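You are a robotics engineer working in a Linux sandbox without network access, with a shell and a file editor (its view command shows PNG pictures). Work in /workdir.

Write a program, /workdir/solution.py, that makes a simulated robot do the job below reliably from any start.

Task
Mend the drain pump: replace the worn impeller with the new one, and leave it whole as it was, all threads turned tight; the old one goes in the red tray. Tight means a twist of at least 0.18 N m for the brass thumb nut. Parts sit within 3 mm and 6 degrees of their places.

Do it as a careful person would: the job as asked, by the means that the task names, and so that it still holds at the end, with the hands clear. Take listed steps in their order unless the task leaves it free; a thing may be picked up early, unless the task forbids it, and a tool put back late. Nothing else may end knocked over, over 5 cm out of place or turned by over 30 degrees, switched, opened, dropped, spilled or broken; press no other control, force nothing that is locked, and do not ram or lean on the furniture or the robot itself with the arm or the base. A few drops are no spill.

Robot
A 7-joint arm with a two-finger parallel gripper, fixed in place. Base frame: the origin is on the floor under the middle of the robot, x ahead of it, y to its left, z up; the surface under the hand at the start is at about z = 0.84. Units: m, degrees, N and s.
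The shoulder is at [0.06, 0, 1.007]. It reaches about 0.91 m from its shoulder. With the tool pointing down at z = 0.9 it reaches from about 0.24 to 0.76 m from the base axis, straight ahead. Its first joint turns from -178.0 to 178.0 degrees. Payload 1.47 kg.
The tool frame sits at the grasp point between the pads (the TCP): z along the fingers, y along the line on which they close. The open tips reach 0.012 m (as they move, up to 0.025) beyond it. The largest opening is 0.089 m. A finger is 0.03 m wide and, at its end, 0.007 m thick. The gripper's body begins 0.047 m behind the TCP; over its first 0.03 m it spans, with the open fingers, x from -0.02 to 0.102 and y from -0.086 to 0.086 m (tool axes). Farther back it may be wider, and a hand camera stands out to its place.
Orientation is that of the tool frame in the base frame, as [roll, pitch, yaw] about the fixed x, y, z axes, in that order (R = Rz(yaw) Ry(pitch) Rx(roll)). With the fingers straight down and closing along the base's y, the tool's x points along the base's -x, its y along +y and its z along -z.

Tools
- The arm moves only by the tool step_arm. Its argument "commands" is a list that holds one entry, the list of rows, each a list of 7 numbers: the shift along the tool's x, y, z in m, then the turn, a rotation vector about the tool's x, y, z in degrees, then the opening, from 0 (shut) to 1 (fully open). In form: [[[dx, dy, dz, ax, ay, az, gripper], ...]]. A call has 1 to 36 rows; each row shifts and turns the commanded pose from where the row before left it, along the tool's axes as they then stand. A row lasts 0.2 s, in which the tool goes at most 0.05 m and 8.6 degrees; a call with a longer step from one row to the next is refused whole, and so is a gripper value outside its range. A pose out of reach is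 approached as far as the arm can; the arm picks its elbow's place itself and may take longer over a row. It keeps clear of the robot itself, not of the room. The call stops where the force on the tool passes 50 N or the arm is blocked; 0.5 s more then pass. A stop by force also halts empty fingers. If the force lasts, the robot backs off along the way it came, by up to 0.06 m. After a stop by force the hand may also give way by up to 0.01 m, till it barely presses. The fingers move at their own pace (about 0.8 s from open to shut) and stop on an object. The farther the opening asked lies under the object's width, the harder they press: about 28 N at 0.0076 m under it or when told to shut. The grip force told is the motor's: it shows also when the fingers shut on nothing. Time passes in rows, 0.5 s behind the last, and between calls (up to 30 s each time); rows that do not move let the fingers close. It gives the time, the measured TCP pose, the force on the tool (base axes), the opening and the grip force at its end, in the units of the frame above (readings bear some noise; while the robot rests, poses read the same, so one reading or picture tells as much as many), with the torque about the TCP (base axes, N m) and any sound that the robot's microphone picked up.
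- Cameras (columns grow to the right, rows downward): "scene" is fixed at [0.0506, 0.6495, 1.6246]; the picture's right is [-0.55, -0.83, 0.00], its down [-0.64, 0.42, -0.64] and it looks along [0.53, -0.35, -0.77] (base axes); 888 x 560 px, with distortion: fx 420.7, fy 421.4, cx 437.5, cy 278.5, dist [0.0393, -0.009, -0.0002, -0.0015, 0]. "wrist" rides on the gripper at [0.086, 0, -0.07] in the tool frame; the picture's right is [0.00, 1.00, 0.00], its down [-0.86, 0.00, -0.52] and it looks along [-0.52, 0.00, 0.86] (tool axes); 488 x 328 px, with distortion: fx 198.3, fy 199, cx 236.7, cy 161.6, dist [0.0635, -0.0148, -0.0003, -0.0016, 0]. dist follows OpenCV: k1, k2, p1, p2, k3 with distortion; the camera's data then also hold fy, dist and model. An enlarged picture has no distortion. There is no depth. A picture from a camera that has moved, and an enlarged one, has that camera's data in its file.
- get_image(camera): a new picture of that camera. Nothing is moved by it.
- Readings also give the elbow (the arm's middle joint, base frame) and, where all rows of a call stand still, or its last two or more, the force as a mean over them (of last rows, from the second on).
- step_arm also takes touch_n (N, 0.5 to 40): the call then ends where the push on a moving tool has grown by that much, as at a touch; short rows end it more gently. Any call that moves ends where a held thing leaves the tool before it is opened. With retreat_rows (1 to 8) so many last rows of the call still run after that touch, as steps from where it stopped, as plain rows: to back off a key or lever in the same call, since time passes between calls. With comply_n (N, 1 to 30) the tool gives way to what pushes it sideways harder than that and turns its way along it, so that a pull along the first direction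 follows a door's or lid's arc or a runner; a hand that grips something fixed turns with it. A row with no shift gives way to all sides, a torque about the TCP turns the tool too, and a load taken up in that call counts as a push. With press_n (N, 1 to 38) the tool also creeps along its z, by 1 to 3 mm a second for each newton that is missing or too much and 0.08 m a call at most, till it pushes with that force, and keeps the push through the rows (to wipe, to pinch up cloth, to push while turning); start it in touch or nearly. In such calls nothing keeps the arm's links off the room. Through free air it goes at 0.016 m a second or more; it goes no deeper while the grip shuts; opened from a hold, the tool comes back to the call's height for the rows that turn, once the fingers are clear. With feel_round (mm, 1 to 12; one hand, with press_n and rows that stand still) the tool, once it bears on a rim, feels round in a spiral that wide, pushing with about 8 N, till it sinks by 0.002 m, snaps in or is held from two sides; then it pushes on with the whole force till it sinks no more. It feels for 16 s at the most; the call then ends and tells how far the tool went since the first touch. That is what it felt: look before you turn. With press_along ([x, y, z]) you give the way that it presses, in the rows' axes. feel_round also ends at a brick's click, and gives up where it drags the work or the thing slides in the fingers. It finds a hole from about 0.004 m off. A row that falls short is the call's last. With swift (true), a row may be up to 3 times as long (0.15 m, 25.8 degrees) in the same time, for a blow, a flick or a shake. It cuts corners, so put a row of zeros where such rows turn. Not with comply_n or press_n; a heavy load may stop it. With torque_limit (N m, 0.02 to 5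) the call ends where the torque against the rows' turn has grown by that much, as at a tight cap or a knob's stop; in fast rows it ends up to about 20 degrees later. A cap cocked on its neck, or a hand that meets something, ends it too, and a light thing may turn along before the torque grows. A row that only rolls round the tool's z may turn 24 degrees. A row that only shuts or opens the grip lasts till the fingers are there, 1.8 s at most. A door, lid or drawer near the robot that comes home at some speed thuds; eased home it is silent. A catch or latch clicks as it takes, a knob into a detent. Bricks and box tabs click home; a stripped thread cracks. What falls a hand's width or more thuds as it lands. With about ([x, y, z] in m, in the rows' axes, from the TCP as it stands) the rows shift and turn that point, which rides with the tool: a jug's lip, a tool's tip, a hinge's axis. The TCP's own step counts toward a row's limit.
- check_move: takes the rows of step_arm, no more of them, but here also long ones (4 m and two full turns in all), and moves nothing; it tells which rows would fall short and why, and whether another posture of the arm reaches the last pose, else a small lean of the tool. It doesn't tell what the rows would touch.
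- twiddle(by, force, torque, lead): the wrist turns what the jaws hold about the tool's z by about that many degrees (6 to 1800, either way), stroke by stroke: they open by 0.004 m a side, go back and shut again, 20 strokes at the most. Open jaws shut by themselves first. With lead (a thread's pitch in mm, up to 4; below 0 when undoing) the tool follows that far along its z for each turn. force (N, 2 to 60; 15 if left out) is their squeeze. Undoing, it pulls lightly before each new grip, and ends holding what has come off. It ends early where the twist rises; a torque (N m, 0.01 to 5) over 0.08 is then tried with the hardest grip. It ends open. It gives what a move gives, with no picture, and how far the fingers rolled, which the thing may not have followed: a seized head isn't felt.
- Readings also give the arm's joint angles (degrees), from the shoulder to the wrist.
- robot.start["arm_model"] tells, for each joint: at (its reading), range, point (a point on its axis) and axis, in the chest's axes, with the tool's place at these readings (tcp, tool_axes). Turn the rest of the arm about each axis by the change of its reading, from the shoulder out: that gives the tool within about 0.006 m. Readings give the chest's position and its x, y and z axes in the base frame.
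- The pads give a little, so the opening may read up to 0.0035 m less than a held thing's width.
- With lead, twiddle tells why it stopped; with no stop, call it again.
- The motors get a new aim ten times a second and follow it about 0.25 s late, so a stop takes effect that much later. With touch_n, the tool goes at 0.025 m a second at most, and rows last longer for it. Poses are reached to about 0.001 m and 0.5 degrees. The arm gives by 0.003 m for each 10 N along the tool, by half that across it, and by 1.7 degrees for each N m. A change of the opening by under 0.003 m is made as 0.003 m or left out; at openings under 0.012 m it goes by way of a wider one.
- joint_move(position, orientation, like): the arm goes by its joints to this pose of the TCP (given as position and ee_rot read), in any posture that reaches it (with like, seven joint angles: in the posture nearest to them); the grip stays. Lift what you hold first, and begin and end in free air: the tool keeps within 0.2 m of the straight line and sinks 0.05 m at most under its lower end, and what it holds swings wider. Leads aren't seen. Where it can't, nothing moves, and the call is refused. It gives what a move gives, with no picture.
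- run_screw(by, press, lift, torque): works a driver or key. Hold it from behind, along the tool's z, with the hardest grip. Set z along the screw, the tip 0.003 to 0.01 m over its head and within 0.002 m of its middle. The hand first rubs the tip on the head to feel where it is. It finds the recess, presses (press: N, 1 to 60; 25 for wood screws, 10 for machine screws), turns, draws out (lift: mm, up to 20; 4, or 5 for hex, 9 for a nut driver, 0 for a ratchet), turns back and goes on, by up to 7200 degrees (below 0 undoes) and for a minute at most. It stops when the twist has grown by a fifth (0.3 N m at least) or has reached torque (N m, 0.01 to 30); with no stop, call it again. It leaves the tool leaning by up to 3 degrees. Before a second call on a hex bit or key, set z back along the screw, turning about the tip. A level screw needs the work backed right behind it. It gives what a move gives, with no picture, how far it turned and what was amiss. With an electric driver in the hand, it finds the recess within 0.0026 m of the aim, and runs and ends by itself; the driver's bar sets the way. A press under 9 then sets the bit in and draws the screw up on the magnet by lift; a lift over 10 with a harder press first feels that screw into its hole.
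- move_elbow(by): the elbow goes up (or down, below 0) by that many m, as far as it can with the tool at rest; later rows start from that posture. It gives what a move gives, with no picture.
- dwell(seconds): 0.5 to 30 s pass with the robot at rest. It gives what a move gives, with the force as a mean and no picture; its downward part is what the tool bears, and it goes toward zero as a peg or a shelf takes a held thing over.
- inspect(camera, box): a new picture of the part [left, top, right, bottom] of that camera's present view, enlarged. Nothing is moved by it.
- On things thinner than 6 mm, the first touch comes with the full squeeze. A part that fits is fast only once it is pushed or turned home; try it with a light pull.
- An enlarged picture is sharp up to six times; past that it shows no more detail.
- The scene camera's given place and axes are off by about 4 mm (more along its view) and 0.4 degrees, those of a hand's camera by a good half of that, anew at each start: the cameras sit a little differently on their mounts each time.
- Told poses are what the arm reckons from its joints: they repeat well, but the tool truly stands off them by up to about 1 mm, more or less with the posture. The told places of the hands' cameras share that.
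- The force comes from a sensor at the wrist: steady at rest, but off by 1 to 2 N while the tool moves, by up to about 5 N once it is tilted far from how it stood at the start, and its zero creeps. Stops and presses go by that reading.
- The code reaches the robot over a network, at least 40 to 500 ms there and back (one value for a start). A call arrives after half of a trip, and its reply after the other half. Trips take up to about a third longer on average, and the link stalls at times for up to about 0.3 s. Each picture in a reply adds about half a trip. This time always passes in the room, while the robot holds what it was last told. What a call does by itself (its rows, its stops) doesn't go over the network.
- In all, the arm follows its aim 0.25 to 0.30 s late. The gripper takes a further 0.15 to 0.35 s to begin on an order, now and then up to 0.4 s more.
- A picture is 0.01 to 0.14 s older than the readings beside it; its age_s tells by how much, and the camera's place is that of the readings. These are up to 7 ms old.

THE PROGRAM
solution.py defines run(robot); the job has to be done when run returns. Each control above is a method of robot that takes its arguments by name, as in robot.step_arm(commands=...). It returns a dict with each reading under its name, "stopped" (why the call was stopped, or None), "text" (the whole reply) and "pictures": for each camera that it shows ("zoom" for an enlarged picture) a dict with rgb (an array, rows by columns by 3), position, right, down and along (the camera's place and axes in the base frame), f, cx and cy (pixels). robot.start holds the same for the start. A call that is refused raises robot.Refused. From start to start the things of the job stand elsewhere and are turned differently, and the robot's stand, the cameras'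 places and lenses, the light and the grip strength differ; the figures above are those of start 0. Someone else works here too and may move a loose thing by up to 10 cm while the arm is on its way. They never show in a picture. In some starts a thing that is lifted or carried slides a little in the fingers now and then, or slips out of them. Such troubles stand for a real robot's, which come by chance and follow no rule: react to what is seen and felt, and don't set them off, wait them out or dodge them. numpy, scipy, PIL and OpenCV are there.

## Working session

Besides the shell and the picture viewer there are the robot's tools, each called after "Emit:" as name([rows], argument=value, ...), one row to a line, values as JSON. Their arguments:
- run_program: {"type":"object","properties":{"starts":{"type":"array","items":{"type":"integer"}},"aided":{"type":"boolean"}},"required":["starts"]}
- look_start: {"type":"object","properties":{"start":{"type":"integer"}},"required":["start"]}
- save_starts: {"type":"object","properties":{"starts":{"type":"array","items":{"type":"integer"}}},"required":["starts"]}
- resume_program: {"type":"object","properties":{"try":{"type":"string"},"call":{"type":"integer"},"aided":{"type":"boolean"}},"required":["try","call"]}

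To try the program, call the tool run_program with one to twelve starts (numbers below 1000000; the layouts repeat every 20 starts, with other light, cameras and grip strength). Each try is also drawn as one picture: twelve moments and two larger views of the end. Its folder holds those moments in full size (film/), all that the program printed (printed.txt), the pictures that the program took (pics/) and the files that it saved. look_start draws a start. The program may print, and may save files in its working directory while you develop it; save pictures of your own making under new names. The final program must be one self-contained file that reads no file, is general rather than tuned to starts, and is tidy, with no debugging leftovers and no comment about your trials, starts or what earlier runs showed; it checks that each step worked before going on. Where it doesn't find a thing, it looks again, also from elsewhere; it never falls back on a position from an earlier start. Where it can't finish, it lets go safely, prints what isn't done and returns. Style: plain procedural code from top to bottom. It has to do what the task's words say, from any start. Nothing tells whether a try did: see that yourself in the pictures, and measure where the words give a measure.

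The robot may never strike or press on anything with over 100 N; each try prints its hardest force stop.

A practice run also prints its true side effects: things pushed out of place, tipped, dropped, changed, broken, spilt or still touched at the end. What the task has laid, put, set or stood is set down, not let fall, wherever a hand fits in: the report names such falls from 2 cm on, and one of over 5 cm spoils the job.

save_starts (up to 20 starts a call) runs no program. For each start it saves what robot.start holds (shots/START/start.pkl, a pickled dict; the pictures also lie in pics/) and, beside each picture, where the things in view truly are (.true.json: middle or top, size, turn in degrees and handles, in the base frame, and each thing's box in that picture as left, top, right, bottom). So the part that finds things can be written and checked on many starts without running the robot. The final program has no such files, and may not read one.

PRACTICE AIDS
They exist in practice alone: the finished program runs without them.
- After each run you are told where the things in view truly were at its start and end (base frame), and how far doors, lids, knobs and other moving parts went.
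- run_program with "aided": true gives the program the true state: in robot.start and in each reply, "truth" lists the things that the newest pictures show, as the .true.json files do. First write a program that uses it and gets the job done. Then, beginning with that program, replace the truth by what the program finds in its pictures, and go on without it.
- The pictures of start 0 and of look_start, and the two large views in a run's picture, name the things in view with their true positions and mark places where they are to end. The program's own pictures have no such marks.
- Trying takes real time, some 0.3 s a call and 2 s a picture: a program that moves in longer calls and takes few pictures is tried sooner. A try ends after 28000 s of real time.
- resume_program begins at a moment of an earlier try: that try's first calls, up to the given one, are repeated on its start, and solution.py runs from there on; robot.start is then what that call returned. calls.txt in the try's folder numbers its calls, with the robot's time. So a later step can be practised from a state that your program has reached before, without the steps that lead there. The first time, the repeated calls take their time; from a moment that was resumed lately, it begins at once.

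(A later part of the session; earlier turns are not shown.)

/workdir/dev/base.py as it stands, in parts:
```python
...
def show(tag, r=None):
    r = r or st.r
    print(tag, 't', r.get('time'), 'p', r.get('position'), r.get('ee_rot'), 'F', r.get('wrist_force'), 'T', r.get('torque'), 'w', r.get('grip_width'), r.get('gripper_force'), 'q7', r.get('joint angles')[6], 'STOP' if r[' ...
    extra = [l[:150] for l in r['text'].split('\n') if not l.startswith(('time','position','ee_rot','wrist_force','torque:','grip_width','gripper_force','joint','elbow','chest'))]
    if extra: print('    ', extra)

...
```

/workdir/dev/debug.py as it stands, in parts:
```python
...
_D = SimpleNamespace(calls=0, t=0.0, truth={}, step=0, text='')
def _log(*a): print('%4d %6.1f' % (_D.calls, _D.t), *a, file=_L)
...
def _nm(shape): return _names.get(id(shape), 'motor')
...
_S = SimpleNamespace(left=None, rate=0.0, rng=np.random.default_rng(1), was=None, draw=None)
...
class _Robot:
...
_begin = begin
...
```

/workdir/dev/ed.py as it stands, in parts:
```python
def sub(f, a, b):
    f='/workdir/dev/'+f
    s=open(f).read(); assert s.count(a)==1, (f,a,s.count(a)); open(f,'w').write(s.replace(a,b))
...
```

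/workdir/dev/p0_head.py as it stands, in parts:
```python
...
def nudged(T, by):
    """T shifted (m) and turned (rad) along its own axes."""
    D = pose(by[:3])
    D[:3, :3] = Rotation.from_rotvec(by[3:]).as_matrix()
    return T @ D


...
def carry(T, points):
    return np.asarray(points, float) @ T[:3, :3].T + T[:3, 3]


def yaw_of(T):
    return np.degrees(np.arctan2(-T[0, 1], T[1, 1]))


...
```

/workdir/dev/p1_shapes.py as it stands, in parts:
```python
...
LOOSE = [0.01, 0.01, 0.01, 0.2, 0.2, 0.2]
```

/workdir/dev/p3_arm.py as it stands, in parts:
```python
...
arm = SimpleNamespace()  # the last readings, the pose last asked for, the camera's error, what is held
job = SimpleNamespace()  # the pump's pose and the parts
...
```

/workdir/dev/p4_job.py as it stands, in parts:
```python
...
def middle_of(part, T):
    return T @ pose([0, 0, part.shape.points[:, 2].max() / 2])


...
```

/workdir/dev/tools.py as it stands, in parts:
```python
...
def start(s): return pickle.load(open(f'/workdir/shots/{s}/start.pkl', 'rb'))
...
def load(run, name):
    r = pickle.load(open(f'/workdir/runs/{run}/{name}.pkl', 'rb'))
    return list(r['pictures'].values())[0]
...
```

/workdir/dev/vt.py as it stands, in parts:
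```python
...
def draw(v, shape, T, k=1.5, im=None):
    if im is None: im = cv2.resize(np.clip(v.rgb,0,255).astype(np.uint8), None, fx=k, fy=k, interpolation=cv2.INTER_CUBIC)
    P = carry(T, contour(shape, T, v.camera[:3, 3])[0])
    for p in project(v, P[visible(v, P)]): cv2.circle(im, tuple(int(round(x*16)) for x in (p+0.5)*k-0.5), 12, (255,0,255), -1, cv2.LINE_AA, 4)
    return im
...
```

```bash
cd /workdir/dev && cat debug.py build.py
```

```text
# ================================================================ development logging
import pickle as _pk, os as _os, time as _time
_L = open('log.txt', 'w', buffering=1)
_D = SimpleNamespace(calls=0, t=0.0, truth={}, step=0, text='')
def _log(*a): print('%4d %6.1f' % (_D.calls, _D.t), *a, file=_L)
def _pp(T): return 'None' if T is None else '(%.1f %.1f %.1f | %.1f l%.1f)' % (*(T[:3, 3] * 1000), yaw_of(T), lean_of(T))
_names = {id(NUT): 'nut', id(COVER): 'cover', id(PLATE): 'plate', id(CHAMBER): 'chamber', id(CAP): 'cap', id(NEW): 'new', id(WORN): 'worn', id(TRAY): 'scrap'}
def _nm(shape): return _names.get(id(shape), 'motor')
def _truth(shape, T):
    key = _nm(shape); c = [t for t in _D.truth if key in t['name'] and 'centre' in t]
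    if not c or T is None: return ''
    t = min(c, key=lambda t: np.linalg.norm(np.array(t['centre'][:2]) - T[:2, 3]))
    return 'TRUE %s %s y%s t%s' % (t['centre'][:2], t.get('foot_top_z'), t['yaw'] + 90, t.get('tilt'))
_S = SimpleNamespace(left=None, rate=0.0, rng=np.random.default_rng(1), was=None, draw=None)
def _inject(r, name, kw):
    free = getattr(arm, 'held', None) is not None and (not arm.held.mounted)
    if not free: _S.was = None
    elif _S.was is not arm.held:
        _S.was = arm.held; _S.left = _S.draw() if _S.rng.random() < _S.rate else None
    if name == 'step_arm' and free and _S.left is not None:
        rows = kw['commands'][0]
        for k, row in enumerate(rows):
            _S.left -= np.linalg.norm(row[:3])
            if _S.left <= 0:
                _S.left = None
                more = [[*x[:6], min(1.0, (arm.width + 0.012) / WIDE)] for x in rows[k:k + 2]]
                r.step_arm(**{**kw, 'commands': [rows[:k] + more]})
                out = dict(r.step_arm(commands=[[[0, 0, 0.0, 0, 0, 0, 0]]])); out['stopped'] = 'injected'
                _log('INJECTED', arm.held.name, _pp(np.linalg.inv(job.pump) @ pose(out['position'])))
                return out
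    return getattr(r, name)(**kw)
class _Robot:
    def __init__(s, r): s.r = r; s.start = r.start; s.Refused = r.Refused
    def __getattr__(s, name):
        def call(**kw):
            _D.calls += 1
            try: r = _inject(s.r, name, kw)
            except s.r.Refused as e:
                _log('REFUSED', name, str(e)[:300]); raise
            _D.t = r.get('time', _D.t)
            if r.get('pictures'): _D.truth = r.get('truth', [])
            extra = [l[:260] for l in r['text'].split('\n') if not l.startswith(('time', 'position', 'ee_rot', 'wrist_force', 'torque:', 'grip_width', 'gripper_force', 'joint', 'elbow', 'chest'))]
            if name not in ('inspect', 'get_image'):
                opts = {k: v for k, v in kw.items() if k != 'commands'} if name != 'joint_move' else ''
                _log('   .', name[:4], len(kw.get('commands', [[]])[0]), opts or '', 'p', [round(v * 1000, 1) for v in r['position']], 'q7', r['joint angles'][6], 'F', r['wrist_force'], 'Tz', r['torque'][2], 'w', r['grip_width'], 'STOP' if r['stopped'] else '', extra or '')
            return r
        return call
_look = look
def look(points, margin, past_held=True):
    v = _look(points, margin, past_held); v.n = _D.calls
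    _pk.dump(dict(told=v.told, camera=v.camera, screens=v.screens, f=v.f, centre=v.centre, tool=arm.tool, width=arm.width, truth=_D.truth), open('v%04d.pkl' % v.n, 'wb'))
    return v
_fit = fit
def fit(views, shape, T, freedom, reach=0.002, error=None):
    out = _fit(views, shape, T, freedom, reach, error)
    _log('  fit', _nm(shape), 'L' if freedom is LEVEL else 'U' if freedom is UPRIGHT else 'F', _pp(out[0]), 'q%.2f p%.2f' % (out[1], painted(views[0], shape, out[0])), _truth(shape, out[0]), '' if error is None else np.round(out[2] * 1000, 1))
    return out
_check_grasp = check_grasp
def check_grasp():
    ok = _check_grasp(); s = between(arm.first_grasp, arm.grasp)
    _log(' grasp', arm.held.name, ok, _pp(arm.grasp), 'slide', np.round(s[:3] * 1000, 1), np.round(np.degrees(s[3:]), 1))
    return ok
_Trouble_init = Trouble.__init__
def _ti(s, *a): _log('TROUBLE', *a); Exception.__init__(s, *a)
Trouble.__init__ = _ti
_attempt = attempt
def attempt(action, *things):
    k = _D.step; _D.step += 1
    if k < RESUME[0]: return True
    if RESUME[0] and k == RESUME[0]: _restore()
    if k >= RESUME[2]: return True
    _log('STEP', k, action.__name__, [p.name for p in things], 'cpu %.0f' % _time.process_time())
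    _pk.dump(_state(), open('state%02d.pkl' % k, 'wb'))
    return _attempt(action, *things)
def _state():
    return dict(calls=_D.calls, arm={k: v for k, v in vars(arm).items() if k not in ('robot', 'held')}, held=arm.held and job.parts.index(arm.held),
                job={k: v for k, v in vars(job).items() if isinstance(v, np.ndarray)}, parts=[{k: v for k, v in vars(p).items() if k in ('seat', 'mounted', 'pose', 'tries')} for p in job.parts])
def _restore():
    s = _pk.loads(bytes.fromhex(RESUME[1])); _D.calls = s['calls']
    vars(arm).update(s['arm']); vars(job).update(s['job'])
    arm.lens.rgb = np.zeros((328, 488, 3), np.float32)
    for p, d in zip(job.parts, s['parts']): vars(p).update(d)
_begin = begin
def begin(robot):
    if RESUME[0]:
        robot.start['arm_model'] = dict(point=[[0.06, 0, 0]])
        robot.start['pictures'] = {'wrist': dict(rgb=np.zeros((328, 488, 3)), right=[1, 0, 0], down=[0, 1, 0], along=[0, 0, 1], position=[0, 0, 0], f=1, cx=0, cy=0)}
    _begin(_Robot(robot))
"""build.py [final | RUN STEP [LAST]] ; env LAST=k stops before step k"""
import sys, pickle, os
src = ''.join(open(f'/workdir/dev/{f}.py').read() for f in ('p0_head', 'p1_shapes', 'p2_vision', 'p3_arm', 'p4_job'))
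a = sys.argv[1:]
if a != ['final']:
    last = int(os.environ.get('LAST', 99)); res = (0, '', last)
    if a:
        s = pickle.load(open(f'/workdir/runs/{a[0]}/state{int(a[1]):02d}.pkl', 'rb')); s['arm']['lens'].rgb = None
        res = (int(a[1]), pickle.dumps(s).hex(), last); print('resume at call', s['calls'])
    src += f'\n\nRESUME = {res!r}\n' + open('/workdir/dev/debug.py').read()
open('/workdir/solution.py', 'w').write(src)
if os.environ.get('EXP'): open('/workdir/solution.py', 'a').write('\n\n' + open(f"/workdir/dev/exp_{os.environ['EXP']}.py").read())
```

```bash
cd /workdir/dev && cat exp_drop.py; cat ed.py; cat tools.py; cat vt.py; ls ../runs | tail -30; ls ../runs/018_start0; python - <<'E'
import pickle,glob
f=sorted(glob.glob('/workdir/runs/017_*/v*.pkl'))[30]
d=pickle.load(open(f,'rb'))
for t in d['truth']: print(t)
E
```

```text
def run(robot):
    begin(robot)
    _S.rng = np.random.default_rng(int(abs(robot.start['position'][1]) * 1e4))
    survey()
    _S.rate = 1.0
    def truth_of(part):
        key = _nm(part.shape); seen = {}
        arm.robot.get_image(camera='scene'); a = _D.truth
        arm.robot.get_image(camera='wrist')
        c = [t for t in a + _D.truth if key in t['name'] and 'centre' in t]
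        if key == 'nut':
            other = [n for n in job.nuts if n is not part][0]; o = (job.pump @ other.seat if other.mounted else other.pose)[:3, 3]
            c = [t for t in c if np.linalg.norm(np.array(t['centre']) - o - [0, 0, 0.01]) > 0.012]
        return c[-1] if c else None
    for part in [*job.nuts, job.cover, job.plate, job.chamber, job.cap, job.worn, job.new]:
        for k in range(4):
            off = part.mounted
            _S.draw = (lambda: _S.rng.uniform(0.0, 0.13)) if off else (lambda: _S.rng.uniform(0.03, 0.33))
            try:
                spot = free_spot(part) if off else None
                take(part)
                if off: set_down(spot)
                else:
                    travel(job.pump @ part.seat, facing(90)); lift(-0.02); lift(0.02); set_down(free_spot(part))
            except Trouble as e:
                if 'slipped' not in str(e): print(part.name, 'trouble', e); break
            else: break
            drop = carry(np.linalg.inv(job.pump), arm.tool[:3, 3])
            set_opening(WIDE); here = arm.tool.copy(); ns = []
            for h in (135, 225):
                travel(here, facing(h), 0.27); look(np.array([[*here[:2, 3], 0.84]]), 0.16); ns.append(_D.calls)
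            t = truth_of(part)
            if t is None: print(part.name, 'drop', np.round(drop * 1000), 'NOT SEEN'); part.pose = pose([2, 2, 0.84]); break
            T = pose(t['centre']); local = carry(np.linalg.inv(job.pump), t['centre'])
            if local[2] > -0.02:
                for h in (90, 180):
                    travel(T, facing(h), 0.2); look(T[None, :3, 3], part.shape.radius + 0.02); ns.append(_D.calls)
            print(part.name, 'drop', np.round(drop * 1000), 'lies', np.round(local * 1000), 'tilt', t['tilt'], 'z', t['foot_top_z'], ns)
            part.pose = pose([*t['centre'][:2], t['foot_top_z'][0]], t['yaw'] + 90)
            if local[2] > 0.08 and part is not job.new:
                if np.linalg.norm(local[:2] - part.seat[:2, 3]) < 0.005 and t['tilt'] < 6: part.mounted = True; continue
                return
            if t['tilt'] > 3 or t['foot_top_z'][0] > 0.8415 or (abs(local[0]) < 0.11 and abs(local[1]) < 0.14) or (off and part is job.worn): break
        if part.mounted: return
def sub(f, a, b):
    f='/workdir/dev/'+f
    s=open(f).read(); assert s.count(a)==1, (f,a,s.count(a)); open(f,'w').write(s.replace(a,b))
def func(f, name, text):
    """replace a whole top-level function"""
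    import re
    f='/workdir/dev/'+f
    s=open(f).read(); m=re.search(r'^def %s\(.*?(?=^\S|\Z)' % name, s, re.S|re.M); 
    i=m.start(); j=re.compile(r'\n\n\n(?=\S)|\Z').search(s,i).start()
    s=s[:i]+text.strip('\n')+s[j:] if text else s[:i]+s[j+3:]
    open(f,'w').write(s if s.endswith('\n') else s+'\n')
import numpy as np, cv2, json, pickle
def project(pic, P):
    P = np.asarray(P, float)
    d = P - pic['position']
    x, y, z = d @ pic['right'], d @ pic['down'], d @ pic['along']
    x = x / z; y = y / z
    if pic.get('dist') is not None:
        k1, k2, p1, p2, k3 = pic['dist']
        r2 = x*x + y*y
        k = 1 + k1*r2 + k2*r2**2 + k3*r2**3
        x, y = x*k + 2*p1*x*y + p2*(r2+2*x*x), y*k + p1*(r2+2*y*y) + 2*p2*x*y
    return np.stack([pic['f']*x + pic['cx'], pic.get('fy', pic['f'])*y + pic['cy']], -1)
def ortho(pic, c, yaw, z, half, res):
    a = np.radians(yaw); ex = np.array([np.cos(a), np.sin(a), 0]); ey = np.array([-np.sin(a), np.cos(a), 0])
    u = np.arange(-half[0], half[0], res); v = np.arange(half[1], -half[1], -res)
    U, V = np.meshgrid(u, v)
    P = np.array([c[0], c[1], z]) + U[..., None]*ex + V[..., None]*ey
    uv = project(pic, P).astype(np.float32)
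    return cv2.remap(pic['rgb'], uv[..., 0], uv[..., 1], cv2.INTER_LINEAR)
def truth(s):
    t = {}
    for c in ('scene', 'wrist'):
        for x in json.load(open(f'/workdir/shots/{s}/pics/000_{c}.true.json'))['things']:
            t[x['name']] = x
    return t
def start(s): return pickle.load(open(f'/workdir/shots/{s}/start.pkl', 'rb'))
def tile(ims, n):
    h = max(i.shape[0] for i in ims); w = max(i.shape[1] for i in ims)
    ims = [np.pad(i, ((0, h-i.shape[0]), (0, w-i.shape[1]), (0, 0))) for i in ims]
    while len(ims) % n: ims.append(np.zeros_like(ims[0]))
    return np.vstack([np.hstack(ims[i:i+n]) for i in range(0, len(ims), n)])
def save(name, rgb): cv2.imwrite('/workdir/pics/' + name + '.png', np.ascontiguousarray(rgb[..., ::-1]))
def load(run, name):
    r = pickle.load(open(f'/workdir/runs/{run}/{name}.pkl', 'rb'))
    return list(r['pictures'].values())[0]
def grid(im, half, res, every=0.01):
    im = im.copy(); h, w = im.shape[:2]
    for k in np.arange(-20, 21):
        u = int(round((half[0] + k*every) / res)); v = int(round((half[1] - k*every) / res))
        col = (255, 0, 255) if k == 0 else (0, 255, 255)
        if 0 <= u < w: im[::4, u] = col
        if 0 <= v < h: im[v, ::4] = col
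    return im
import pickle, time, json
from tools import tile, save, start, truth
for f in ('p0_head','p1_shapes','p2_vision'): exec(open(f'/workdir/dev/{f}.py').read())
np.set_printoptions(precision=2, suppress=True, linewidth=170)
def draw(v, shape, T, k=1.5, im=None):
    if im is None: im = cv2.resize(np.clip(v.rgb,0,255).astype(np.uint8), None, fx=k, fy=k, interpolation=cv2.INTER_CUBIC)
    P = carry(T, contour(shape, T, v.camera[:3, 3])[0])
    for p in project(v, P[visible(v, P)]): cv2.circle(im, tuple(int(round(x*16)) for x in (p+0.5)*k-0.5), 12, (255,0,255), -1, cv2.LINE_AA, 4)
    return im
def pp(T): return '%s yaw %.2f lean %.2f' % (T[:3,3]*1000, yaw_of(T), lean_of(T))
WHOLE=assembly([(MOTOR,pose()),(CHAMBER,pose([0,0,.084])),(PLATE,pose([0,0,.111])),(COVER,pose([0,0,.117])),(NUT,pose([0,.048,.123])),(NUT,pose([0,-.048,.123]))])
import glob
def getv(run,n):
    vs=sorted(glob.glob(f'/workdir/runs/{run}/v*.pkl')); k=vs.index(f'/workdir/runs/{run}/v{n:04d}.pkl')
    d=pickle.load(open(vs[k],'rb'))
    f=sorted(glob.glob(f'/workdir/runs/{run}/pics/*_zoom.png'), key=lambda x:int(x.split('/')[-1].split('_')[0]))[k]
    raw=cv2.imread(f)[...,::-1]
    return SimpleNamespace(rgb=cv2.GaussianBlur(raw.astype(np.float32),(0,0),0.8),raw=raw,dist=np.zeros(5),**d)
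011_start0
012_start0
013_start0
013_start5
014_start0
014_start13
014_start5
015_start1
015_start10
015_start11
015_start12
015_start2
015_start3
015_start4
015_start5
015_start6
015_start7
015_start8
015_start9
016_start12
016_start6
017_start27
017_start29
017_start33
017_start35
017_start36
017_start38
017_start45
017_start59
018_start0
calls.txt
film
film.png
log.txt
pics
printed.txt
solution.py
```

```bash
cd /workdir/dev && python - <<'E'
import pickle,glob
for f in sorted(glob.glob('/workdir/runs/017_start27/v*.pkl'))[8:14]:
    d=pickle.load(open(f,'rb'))
    print(f)
    for t in d['truth']: print(t)
E
cat ../runs/017_start*/printed.txt | cut -c1-200 | head -70; du -sh ../runs; df -h /workdir | tail -1
```

```text
/workdir/runs/017_start27/v0024.pkl
{'name': 'new impeller', 'centre': [0.56, 0.42, 0.852], 'size': [0.036, 0.036, 0.016], 'yaw': -70.0, 'tilt': 0, 'foot_top_z': [0.844, 0.86]}
{'name': 'red pump gasket', 'centre': [0.58, 0.22, 0.921], 'size': [0.12, 0.058, 0.006], 'yaw': -90.0, 'tilt': 0, 'foot_top_z': [0.918, 0.924]}
{'name': 'grey pump chamber', 'centre': [0.58, 0.218, 0.937], 'size': [0.117, 0.056, 0.027], 'yaw': -90.0, 'tilt': 0, 'foot_top_z': [0.924, 0.951]}
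{'name': 'cream wear plate', 'centre': [0.58, 0.22, 0.954], 'size': [0.12, 0.058, 0.006], 'yaw': -90.0, 'tilt': 0, 'foot_top_z': [0.951, 0.957]}
{'name': 'blue pump cover', 'centre': [0.58, 0.22, 0.97], 'size': [0.117, 0.054, 0.026], 'yaw': -90.0, 'tilt': 0, 'foot_top_z': [0.957, 0.983]}
{'name': 'brass thumb nut', 'centre': [0.58, 0.268, 0.973], 'size': [0.027, 0.027, 0.02], 'yaw': -90.0, 'tilt': 0, 'foot_top_z': [0.963, 0.983]}
{'name': 'brass thumb nut', 'centre': [0.58, 0.172, 0.973], 'size': [0.027, 0.027, 0.02], 'yaw': -90.0, 'tilt': 0, 'foot_top_z': [0.963, 0.983]}
{'name': 'pump scrap', 'top': [0.551, 0.007, 0.844], 'size': [0.114, 0.094], 'yaw': -104.0}
{'name': 'drain pump motor', 'centre': [0.58, 0.22, 0.905], 'size': [0.17, 0.12, 0.13], 'yaw': -90.0, 'tilt': 0, 'foot_top_z': [0.84, 0.969]}
{'name': 'green spares tray', 'centre': [0.56, 0.42, 0.847], 'size': [0.11, 0.1, 0.014], 'yaw': -90.0, 'tilt': 0, 'foot_top_z': [0.84, 0.854]}
{'name': 'red tray', 'centre': [0.551, 0.007, 0.852], 'size': [0.12, 0.1, 0.025], 'yaw': -104.0, 'tilt': 0, 'foot_top_z': [0.84, 0.865]}
{'name': 'sponge', 'centre': [0.83, 0.4, 0.856], 'corners': [[0.8, 0.445, 0.843], [0.8, 0.355, 0.843], [0.86, 0.356, 0.843], [0.86, 0.445, 0.869]], 'top_z': 0.872}
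{'name': 'drain pump leaflet', 'centre': [0.912, 0.125, 0.973], 'size': [0.42, 0.193, 0.265], 'yaw': -91.0, 'tilt': 0, 'foot_top_z': [0.84, 1.105]}
{'name': 'press stud', 'centre': [0.68, 0.52, 0.842], 'size': [0.015, 0.015, 0.005], 'yaw': 90.0, 'tilt': 0, 'foot_top_z': [0.84, 0.845]}
{'name': 'press stud', 'centre': [0.68, 0.555, 0.842], 'size': [0.015, 0.015, 0.005], 'yaw': 90.0, 'tilt': 0, 'foot_top_z': [0.84, 0.845]}
{'name': 'spray bottle trigger', 'centre': [0.95, 0.384, 1.065], 'handles': [[0.95, 0.377, 1.06]], 'moves': 'turns', 'axis': [1.0, 0.0, 0.0], 'pivot': [0.95, 0.388, 1.088], 'now': -0.0, 'shut_open': [0.0, 20.0]}
/workdir/runs/017_start27/v0025.pkl
{'name': 'new impeller', 'centre': [0.56, 0.42, 0.852], 'size': [0.036, 0.036, 0.016], 'yaw': -70.0, 'tilt': 0, 'foot_top_z': [0.844, 0.86]}
{'name': 'red pump gasket', 'centre': [0.58, 0.22, 0.921], 'size': [0.12, 0.058, 0.006], 'yaw': -90.0, 'tilt': 0, 'foot_top_z': [0.918, 0.924]}
{'name': 'grey pump chamber', 'centre': [0.58, 0.218, 0.937], 'size': [0.117, 0.056, 0.027], 'yaw': -90.0, 'tilt': 0, 'foot_top_z': [0.924, 0.951]}
{'name': 'cream wear plate', 'centre': [0.58, 0.22, 0.954], 'size': [0.12, 0.058, 0.006], 'yaw': -90.0, 'tilt': 0, 'foot_top_z': [0.951, 0.957]}
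{'name': 'blue pump cover', 'centre': [0.58, 0.22, 0.97], 'size': [0.117, 0.054, 0.026], 'yaw': -90.0, 'tilt': 0, 'foot_top_z': [0.957, 0.983]}
{'name': 'brass thumb nut', 'centre': [0.58, 0.268, 0.973], 'size': [0.027, 0.027, 0.02], 'yaw': -90.0, 'tilt': 0, 'foot_top_z': [0.963, 0.983]}
{'name': 'brass thumb nut', 'centre': [0.58, 0.172, 0.973], 'size': [0.027, 0.027, 0.02], 'yaw': -90.0, 'tilt': 0, 'foot_top_z': [0.963, 0.983]}
{'name': 'pump scrap', 'top': [0.551, 0.007, 0.844], 'size': [0.114, 0.094], 'yaw': -104.0}
{'name': 'drain pump motor', 'centre': [0.58, 0.22, 0.905], 'size': [0.17, 0.12, 0.13], 'yaw': -90.0, 'tilt': 0, 'foot_top_z': [0.84, 0.969]}
{'name': 'green spares tray', 'centre': [0.56, 0.42, 0.847], 'size': [0.11, 0.1, 0.014], 'yaw': -90.0, 'tilt': 0, 'foot_top_z': [0.84, 0.854]}
{'name': 'red tray', 'centre': [0.551, 0.007, 0.852], 'size': [0.12, 0.1, 0.025], 'yaw': -104.0, 'tilt': 0, 'foot_top_z': [0.84, 0.865]}
{'name': 'sponge', 'centre': [0.83, 0.4, 0.856], 'corners': [[0.8, 0.445, 0.843], [0.8, 0.355, 0.843], [0.86, 0.356, 0.843], [0.86, 0.445, 0.869]], 'top_z': 0.872}
{'name': 'drain pump leaflet', 'centre': [0.912, 0.125, 0.973], 'size': [0.42, 0.193, 0.265], 'yaw': -91.0, 'tilt': 0, 'foot_top_z': [0.84, 1.105]}
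{'name': 'press stud', 'centre': [0.68, 0.52, 0.842], 'size': [0.015, 0.015, 0.005], 'yaw': 90.0, 'tilt': 0, 'foot_top_z': [0.84, 0.845]}
{'name': 'press stud', 'centre': [0.68, 0.555, 0.842], 'size': [0.015, 0.015, 0.005], 'yaw': 90.0, 'tilt': 0, 'foot_top_z': [0.84, 0.845]}
{'name': 'spray bottle trigger', 'centre': [0.95, 0.384, 1.065], 'handles': [[0.95, 0.377, 1.06]], 'moves': 'turns', 'axis': [1.0, 0.0, 0.0], 'pivot': [0.95, 0.388, 1.088], 'now': -0.0, 'shut_open': [0.0, 20.0]}
/workdir/runs/017_start27/v0029.pkl
{'name': 'new impeller', 'centre': [0.56, 0.42, 0.852], 'size': [0.036, 0.036, 0.016], 'yaw': -70.0, 'tilt': 0, 'foot_top_z': [0.844, 0.86]}
{'name': 'red pump gasket', 'centre': [0.58, 0.22, 0.921], 'size': [0.12, 0.058, 0.006], 'yaw': -90.0, 'tilt': 0, 'foot_top_z': [0.918, 0.924]}
{'name': 'grey pump chamber', 'centre': [0.58, 0.218, 0.937], 'size': [0.117, 0.056, 0.027], 'yaw': -90.0, 'tilt': 0, 'foot_top_z': [0.924, 0.951]}
{'name': 'cream wear plate', 'centre': [0.58, 0.22, 0.954], 'size': [0.12, 0.058, 0.006], 'yaw': -90.0, 'tilt': 0, 'foot_top_z': [0.951, 0.957]}
{'name': 'blue pump cover', 'centre': [0.58, 0.22, 0.97], 'size': [0.117, 0.054, 0.026], 'yaw': -90.0, 'tilt': 0, 'foot_top_z': [0.957, 0.983]}
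{'name': 'brass thumb nut', 'centre': [0.58, 0.268, 0.973], 'size': [0.027, 0.027, 0.02], 'yaw': -90.0, 'tilt': 0, 'foot_top_z': [0.963, 0.983]}
{'name': 'brass thumb nut', 'centre': [0.58, 0.172, 0.973], 'size': [0.027, 0.027, 0.02], 'yaw': -90.0, 'tilt': 0, 'foot_top_z': [0.963, 0.983]}
{'name': 'pump scrap', 'top': [0.551, 0.007, 0.844], 'size': [0.114, 0.094], 'yaw': -104.0}
{'name': 'drain pump motor', 'centre': [0.58, 0.22, 0.905], 'size': [0.17, 0.12, 0.13], 'yaw': -90.0, 'tilt': 0, 'foot_top_z': [0.84, 0.969]}
{'name': 'green spares tray', 'centre': [0.56, 0.42, 0.847], 'size': [0.11, 0.1, 0.014], 'yaw': -90.0, 'tilt': 0, 'foot_top_z': [0.84, 0.854]}
{'name': 'red tray', 'centre': [0.551, 0.007, 0.852], 'size': [0.12, 0.1, 0.025], 'yaw': -104.0, 'tilt': 0, 'foot_top_z': [0.84, 0.865]}
{'name': 'press stud', 'centre': [0.68, 0.52, 0.842], 'size': [0.015, 0.015, 0.005], 'yaw': 90.0, 'tilt': 0, 'foot_top_z': [0.84, 0.845]}
{'name': 'sponge', 'centre': [0.83, 0.4, 0.856], 'corners': [[0.8, 0.445, 0.843], [0.8, 0.355, 0.843], [0.86, 0.356, 0.843], [0.86, 0.445, 0.869]], 'top_z': 0.872}
{'name': 'press stud', 'centre': [0.68, 0.555, 0.842], 'size': [0.015, 0.015, 0.005], 'yaw': 90.0, 'tilt': 0, 'foot_top_z': [0.84, 0.845]}
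{'name': 'drain pump leaflet', 'centre': [0.912, 0.125, 0.973], 'size': [0.42, 0.193, 0.265], 'yaw': -91.0, 'tilt': 0, 'foot_top_z': [0.84, 1.105]}
{'name': 'press stud', 'centre': [0.68, 0.59, 0.842], 'size': [0.015, 0.015, 0.005], 'yaw': 90.0, 'tilt': 0, 'foot_top_z': [0.84, 0.845]}
/workdir/runs/017_start27/v0031.pkl
{'name': 'new impeller', 'centre': [0.56, 0.42, 0.852], 'size': [0.036, 0.036, 0.016], 'yaw': -70.0, 'tilt': 0, 'foot_top_z': [0.844, 0.86]}
{'name': 'red pump gasket', 'centre': [0.58, 0.22, 0.921], 'size': [0.12, 0.058, 0.006], 'yaw': -90.0, 'tilt': 0, 'foot_top_z': [0.918, 0.924]}
{'name': 'grey pump chamber', 'centre': [0.58, 0.218, 0.937], 'size': [0.117, 0.056, 0.027], 'yaw': -90.0, 'tilt': 0, 'foot_top_z': [0.924, 0.951]}
{'name': 'cream wear plate', 'centre': [0.58, 0.22, 0.954], 'size': [0.12, 0.058, 0.006], 'yaw': -90.0, 'tilt': 0, 'foot_top_z': [0.951, 0.957]}
{'name': 'blue pump cover', 'centre': [0.58, 0.22, 0.97], 'size': [0.117, 0.054, 0.026], 'yaw': -90.0, 'tilt': 0, 'foot_top_z': [0.957, 0.983]}
{'name': 'brass thumb nut', 'centre': [0.58, 0.268, 0.973], 'size': [0.027, 0.027, 0.02], 'yaw': -90.0, 'tilt': 0, 'foot_top_z': [0.963, 0.983]}
{'name': 'brass thumb nut', 'centre': [0.58, 0.172, 0.973], 'size': [0.027, 0.027, 0.02], 'yaw': -90.0, 'tilt': 0, 'foot_top_z': [0.963, 0.983]}
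{'name': 'pump scrap', 'top': [0.551, 0.007, 0.844], 'size': [0.114, 0.094], 'yaw': -104.0}
{'name': 'drain pump motor', 'centre': [0.58, 0.22, 0.905], 'size': [0.17, 0.12, 0.13], 'yaw': -90.0, 'tilt': 0, 'foot_top_z': [0.84, 0.969]}
{'name': 'green spares tray', 'centre': [0.56, 0.42, 0.847], 'size': [0.11, 0.1, 0.014], 'yaw': -90.0, 'tilt': 0, 'foot_top_z': [0.84, 0.854]}
{'name': 'red tray', 'centre': [0.551, 0.007, 0.852], 'size': [0.12, 0.1, 0.025], 'yaw': -104.0, 'tilt': 0, 'foot_top_z': [0.84, 0.865]}
{'name': 'press stud', 'centre': [0.68, 0.52, 0.842], 'size': [0.015, 0.015, 0.005], 'yaw': 90.0, 'tilt': 0, 'foot_top_z': [0.84, 0.845]}
{'name': 'sponge', 'centre': [0.83, 0.4, 0.856], 'corners': [[0.8, 0.445, 0.843], [0.8, 0.355, 0.843], [0.86, 0.356, 0.843], [0.86, 0.445, 0.869]], 'top_z': 0.872}
{'name': 'press stud', 'centre': [0.68, 0.555, 0.842], 'size': [0.015, 0.015, 0.005], 'yaw': 90.0, 'tilt': 0, 'foot_top_z': [0.84, 0.845]}
{'name': 'drain pump leaflet', 'centre': [0.912, 0.125, 0.973], 'size': [0.42, 0.193, 0.265], 'yaw': -91.0, 'tilt': 0, 'foot_top_z': [0.84, 1.105]}
{'name': 'press stud', 'centre': [0.68, 0.59, 0.842], 'size': [0.015, 0.015, 0.005], 'yaw': 90.0, 'tilt': 0, 'foot_top_z': [0.84, 0.845]}
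/workdir/runs/017_start27/v0087.pkl
/workdir/runs/017_start27/v0089.pkl
left nut drop [-78.  62. 183.] NOT SEEN
right nut drop [-12. -52. 185.] NOT SEEN
cover drop [-80. -50. 180.] NOT SEEN
wear plate drop [  0.  -1. 179.] NOT SEEN
chamber trouble the pump is nowhere to be seen
left nut drop [-12.  50. 185.] lies [-4. 67. 24.] tilt 52 z [0.844, 0.884] [87, 89, 93, 95]
right nut drop [-91. -77. 181.] lies [ -81. -185.   14.] tilt 90 z [0.835, 0.872] [162, 164, 168, 170]
cover drop [-97. -59. 179.] lies [-205.  -57.   17.] tilt 126 z [0.816, 0.898] [191, 193, 197, 199]
wear plate drop [-35.  15. 179.] lies [-95. -41.   3.] tilt 0 z [0.84, 0.846] [225, 227, 231, 233]
chamber drop [ -0.   1. 181.] lies [-0. -2. 97.] tilt 0 z [0.924, 0.951] [258, 260, 264, 266]
chamber drop [-33.  22. 179.] lies [-204.   24.   13.] tilt 0 z [0.84, 0.867] [292, 294, 298, 300]
chamber drop [-129.   16.  179.] NOT SEEN
cap drop [ -1.  -0. 180.] NOT SEEN
worn impeller drop [-58. -51. 180.] NOT SEEN
new impeller drop [-24. 199. 110.] NOT SEEN
left nut drop [-116.   67.  183.] lies [-116.   67.   10.] tilt 0 z [0.84, 0.86] [89, 91, 95, 97]
left nut drop [-116.   67.  110.] lies [-117.   68.   10.] tilt 0 z [0.84, 0.86] [119, 121, 125, 127]
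left nut drop [-20.  50. 179.] lies [-29.  53.  23.] tilt 0 z [0.853, 0.873] [152, 154, 158, 160]
right nut drop [-13. -52. 186.] lies [-54. -67.  23.] tilt 180 z [0.853, 0.873] [223, 225, 229, 231]
cover drop [-48. -29. 180.] lies [-100.  -32.   17.] tilt 128 z [0.825, 0.889] [257, 259, 263, 265]
wear plate drop [-37.  10. 180.] lies [-84.  45.  10.] tilt 166 z [0.839, 0.861] [291, 293, 297, 299]
chamber drop [  1.   1. 180.] lies [-1. -2. 97.] tilt 0 z [0.924, 0.951] [318, 320, 324, 326]
chamber drop [ -0.   1. 180.] lies [ 1. -2. 97.] tilt 0 z [0.924, 0.951] [347, 349, 353, 355]
chamber drop [  0.   1. 168.] lies [ 0. -3. 97.] tilt 0 z [0.924, 0.951] [380, 382, 386, 388]
chamber drop [-48.  31. 180.] lies [-129.   24.   17.] tilt 172 z [0.837, 0.877] [408, 410, 414, 416]
cap drop [-45. -37. 181.] NOT SEEN
worn impeller drop [-42. -42. 179.] NOT SEEN
new impeller drop [-21. 200. 111.] NOT SEEN
left nut drop [-124.   70.  179.] lies [-123.   69.   10.] tilt 0 z [0.84, 0.86] [86, 88, 92, 94]
left nut drop [-35.  53. 179.] lies [-53.  56.  23.] tilt 0 z [0.853, 0.873] [119, 121, 125, 127]
right nut drop [-54. -65. 183.] lies [-54. -63.  23.] tilt 0 z [0.853, 0.873] [194, 196, 200, 202]
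cover drop [-130.  -79.  180.] lies [-177.  -61.   13.] tilt 0 z [0.84, 0.866] [222, 224, 228, 230]
cover drop [-52. -19. 180.] NOT SEEN
wear plate drop [-132.   35.  180.] NOT SEEN
chamber drop [ -1.   0. 179.] NOT SEEN
cap trouble the hand met something on its way
left nut drop [-105.   65.  181.] lies [-103.   65.   10.] tilt 0 z [0.84, 0.86] [81, 83, 87, 89]
right nut drop [-108.  -82.  183.] lies [-104.  -83.   10.] tilt 0 z [0.84, 0.86] [153, 155, 159, 161]
cover drop [-112.  -70.  180.] lies [-87. -46.  23.] tilt 26 z [0.832, 0.895] [187, 189, 193, 195]
wear plate drop [  0.  -1. 180.] lies [ -1.   0. 114.] tilt 0 z [0.951, 0.957] [220, 222, 226, 228]
wear plate drop [-112.   30.  180.] lies [-142.   23.    3.] tilt 0 z [0.84, 0.846] [254, 256, 260, 262]
wear plate drop [-141.   23.  159.] lies [-146.   21.    3.] tilt 0 z [0.84, 0.846] [287, 289, 293, 295]
wear plate drop [-73.   9. 179.] lies [-83.  15.  17.] tilt 16 z [0.836, 0.878] [320, 322, 326, 328]
chamber drop [-96.  61. 179.] lies [-114.   63.   23.] tilt 23 z [0.833, 0.893] [349, 351, 355, 357]
cap drop [-54. -26. 180.] lies [-90.  11.   9.] tilt 103 z [0.836, 0.861] [378, 380, 384, 386]
worn impeller drop [-80. -79. 180.] lies [-75. -95.  14.] tilt 0 z [0.846, 0.862] [413, 415, 419, 421]
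new impeller drop [-11. 109. 179.] lies [-19. 104.   8.] tilt 0 z [0.84, 0.856] [443, 445, 449, 451]
left nut drop [ -9.  50. 186.] lies [-104.   69.   10.] tilt 180 z [0.84, 0.86] [77, 79, 83, 85]
right nut drop [-79. -73. 183.] lies [-78. -72.  10.] tilt 0 z [0.84, 0.86] [146, 148, 152, 154]
cover drop [-96. -58. 180.] lies [-136.  -46.   17.] tilt 126 z [0.816, 0.898] [174, 176, 180, 182]
wear plate drop [ -0.  -1. 180.] lies [  0.  -1. 114.] tilt 0 z [0.951, 0.957] [207, 209, 213, 215]
wear plate drop [ -1.   1. 180.] lies [ -1.  -0. 114.] tilt 0 z [0.951, 0.957] [236, 238, 242, 244]
wear plate drop [-93.  26. 180.] lies [-88.  19.   9.] tilt 12 z [0.836, 0.862] [270, 272, 276, 278]
chamber drop [-32.  20. 180.] lies [-86.  16.  24.] tilt 167 z [0.837, 0.892] [298, 300, 304, 306]
cap drop [-48.  30. 180.] lies [-76.  11.  16.] tilt 100 z [0.844, 0.867] [333, 335, 339, 341]
worn impeller drop [-88. -76. 180.] lies [-64. -51.  25.] tilt 14 z [0.851, 0.879] [368, 370, 374, 376]
new impeller drop [-21. 200. 158.] lies [-18. 198.  12.] tilt 0 z [0.844, 0.86] [395, 397, 401, 403]
left nut drop [-49.  57. 183.] lies [ 14. 134.  13.] tilt 90 z [0.837, 0.87] [79, 81, 85, 87]
right nut drop [-70. -71. 182.] NOT SEEN
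cover drop [  0.   1. 180.] NOT SEEN
wear plate trouble the wear plate is nowhere to be seen
chamber trouble the pump is nowhere to be seen
left nut drop [-77.  61. 183.] NOT SEEN
right nut drop [-121.  -87.  181.] NOT SEEN
cover drop [-33. -19. 179.] NOT SEEN
wear plate trouble the hand met something on its way
1.4G	../runs
/dev/vda        252G  2.9G   79G   4% /
```

```bash
cd /workdir/dev && python - <<'E'
from ed import sub
sub('debug.py', """_S = SimpleNamespace(left=None, rate=0.0, rng=np.random.default_rng(1), was=None, draw=None)
def _inject(r, name, kw):
    free = getattr(arm, 'held', None) is not None and (not arm.held.mounted)
    if not free: _S.was = None
    elif _S.was is not arm.held:
        _S.was = arm.held; _S.left = _S.draw() if _S.rng.random() < _S.rate else None
    if name == 'step_arm' and free and _S.left is not None:
        rows = kw['commands'][0]
        for k, row in enumerate(rows):
            _S.left -= np.linalg.norm(row[:3])
            if _S.left <= 0:
                _S.left = None
""", """_S = SimpleNamespace(left=None, x0=None, rate=RESUME[3], rng=None, was=None, count={}, most=1)
def _inject(r, name, kw):
    free = getattr(arm, 'held', None) is not None and (not arm.held.mounted)
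    if not free: _S.was = None
    elif _S.was is not arm.held:
        _S.was = arm.held; _S.left = _S.x0 = None
        key = (arm.held.name, _D.step)
        if _S.count.get(key, 0) < _S.most and _S.rng.random() < _S.rate:
            _S.count[key] = _S.count.get(key, 0) + 1
            if _S.rng.random() < RESUME[4]: _S.x0 = _S.rng.uniform(-0.11, -0.005)
            else: _S.left = _S.rng.uniform(0.0, 0.3)
    if name == 'step_arm' and free and (_S.left is not None or _S.x0 is not None):
        rows = kw['commands'][0]; at = np.linalg.inv(job.pump) @ arm.aim
        for k, row in enumerate(rows):
            was = at[0, 3]; at = nudged(at, np.r_[row[:3], np.radians(row[3:6])])
            if _S.left is not None: _S.left -= np.linalg.norm(row[:3])
            if (_S.left is not None and _S.left <= 0) or (_S.x0 is not None and (was - _S.x0) * (at[0, 3] - _S.x0) < 0):
                _S.left = _S.x0 = None
""")
sub('debug.py', """    _log('  fit', _nm""", """    if freedom is not LOOSE: _log('  fit', _nm""")
sub('debug.py', """_Trouble_init =""", """def _loc(T):
    if T is None: return 'None'
    L = np.linalg.inv(job.pump) @ T
    return '[%.0f %.0f %.0f | y%.0f tilt %.0f]' % (*(L[:3, 3] * 1000), yaw_of(L), np.degrees(np.arccos(np.clip(L[2, 2], -1, 1))))
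def _tloc(part):
    c = [t for t in _D.truth if _nm(part.shape) in t['name'] and 'centre' in t]
    return ['%s t%s' % (np.round(carry(np.linalg.inv(job.pump), t['centre']) * 1000), t['tilt']) for t in c]
_scrutinise = scrutinise
def scrutinise(part, guess, level):
    t0 = _time.process_time(); c0 = _D.calls
    T = _scrutinise(part, guess, level)
    _log('SCRUT', part.name, 'guess', _loc(guess), 'got', _loc(T), 'mid', '' if T is None else _loc(middle_of(part, T)), 'TRUE', _tloc(part), 'from', c0, 'cpu %.0f' % (_time.process_time() - t0))
    return T
_overlook = overlook
def overlook(station):
    v = _overlook(station); _log('OVERLOOK', _loc(station), v.n); return v
_lean_in = lean_in
def lean_in(tool, part, opening, short):
    ok = _lean_in(tool, part, opening, short)
    if ok: _log('LEAN_IN', part.name, _loc(tool), 'open', opening, 'part at', _loc(tool @ arm.grasp) if arm.held else _loc(part.pose))
    return ok
_Trouble_init =""")
sub('debug.py', """job={k: v for k, v in vars(job).items() if isinstance(v, np.ndarray)}, parts=[{k: v for k, v in vars(p).items() if k in ('seat', 'mounted', 'pose', 'tries')} for p in job.parts])""",
 """job={k: v for k, v in vars(job).items() if isinstance(v, np.ndarray) or k == 'failed'}, parts=[{k: v for k, v in vars(p).items() if k in ('seat', 'mounted', 'pose', 'tries', 'astray', 'undone')} for p in job.parts])""")
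sub('debug.py', """    _begin(_Robot(robot))""", """    _S.rng = np.random.default_rng(int(abs(robot.start['position'][1]) * 1e4) + int(robot.start['pictures']['wrist']['rgb'].sum()) % 1000)
    _begin(_Robot(robot))""")
sub('build.py', "res = (0, '', last)", "more = (float(os.environ.get('RATE', 0)), float(os.environ.get('EDGE', 0.7))); res = (0, '', last, *more)")
sub('build.py', "pickle.dumps(s).hex(), last)", "pickle.dumps(s).hex(), last, *more)")
E
RATE=1 EDGE=0.85 LAST=8 python build.py && cd .. && python -c "import solution" && rm -f log.txt && cat > dev/show.sh <<'E'
#!/bin/bash
# show.sh RUN : the main events of a run
grep -E "STEP|TROUBLE|INJECTED|SCRUT|LEAN_IN|OVERLOOK|REFUSED" /workdir/runs/$1/log.txt | cut -c1-${2:-190}
E
chmod +x dev/show.sh
```

```text
(no output)
```

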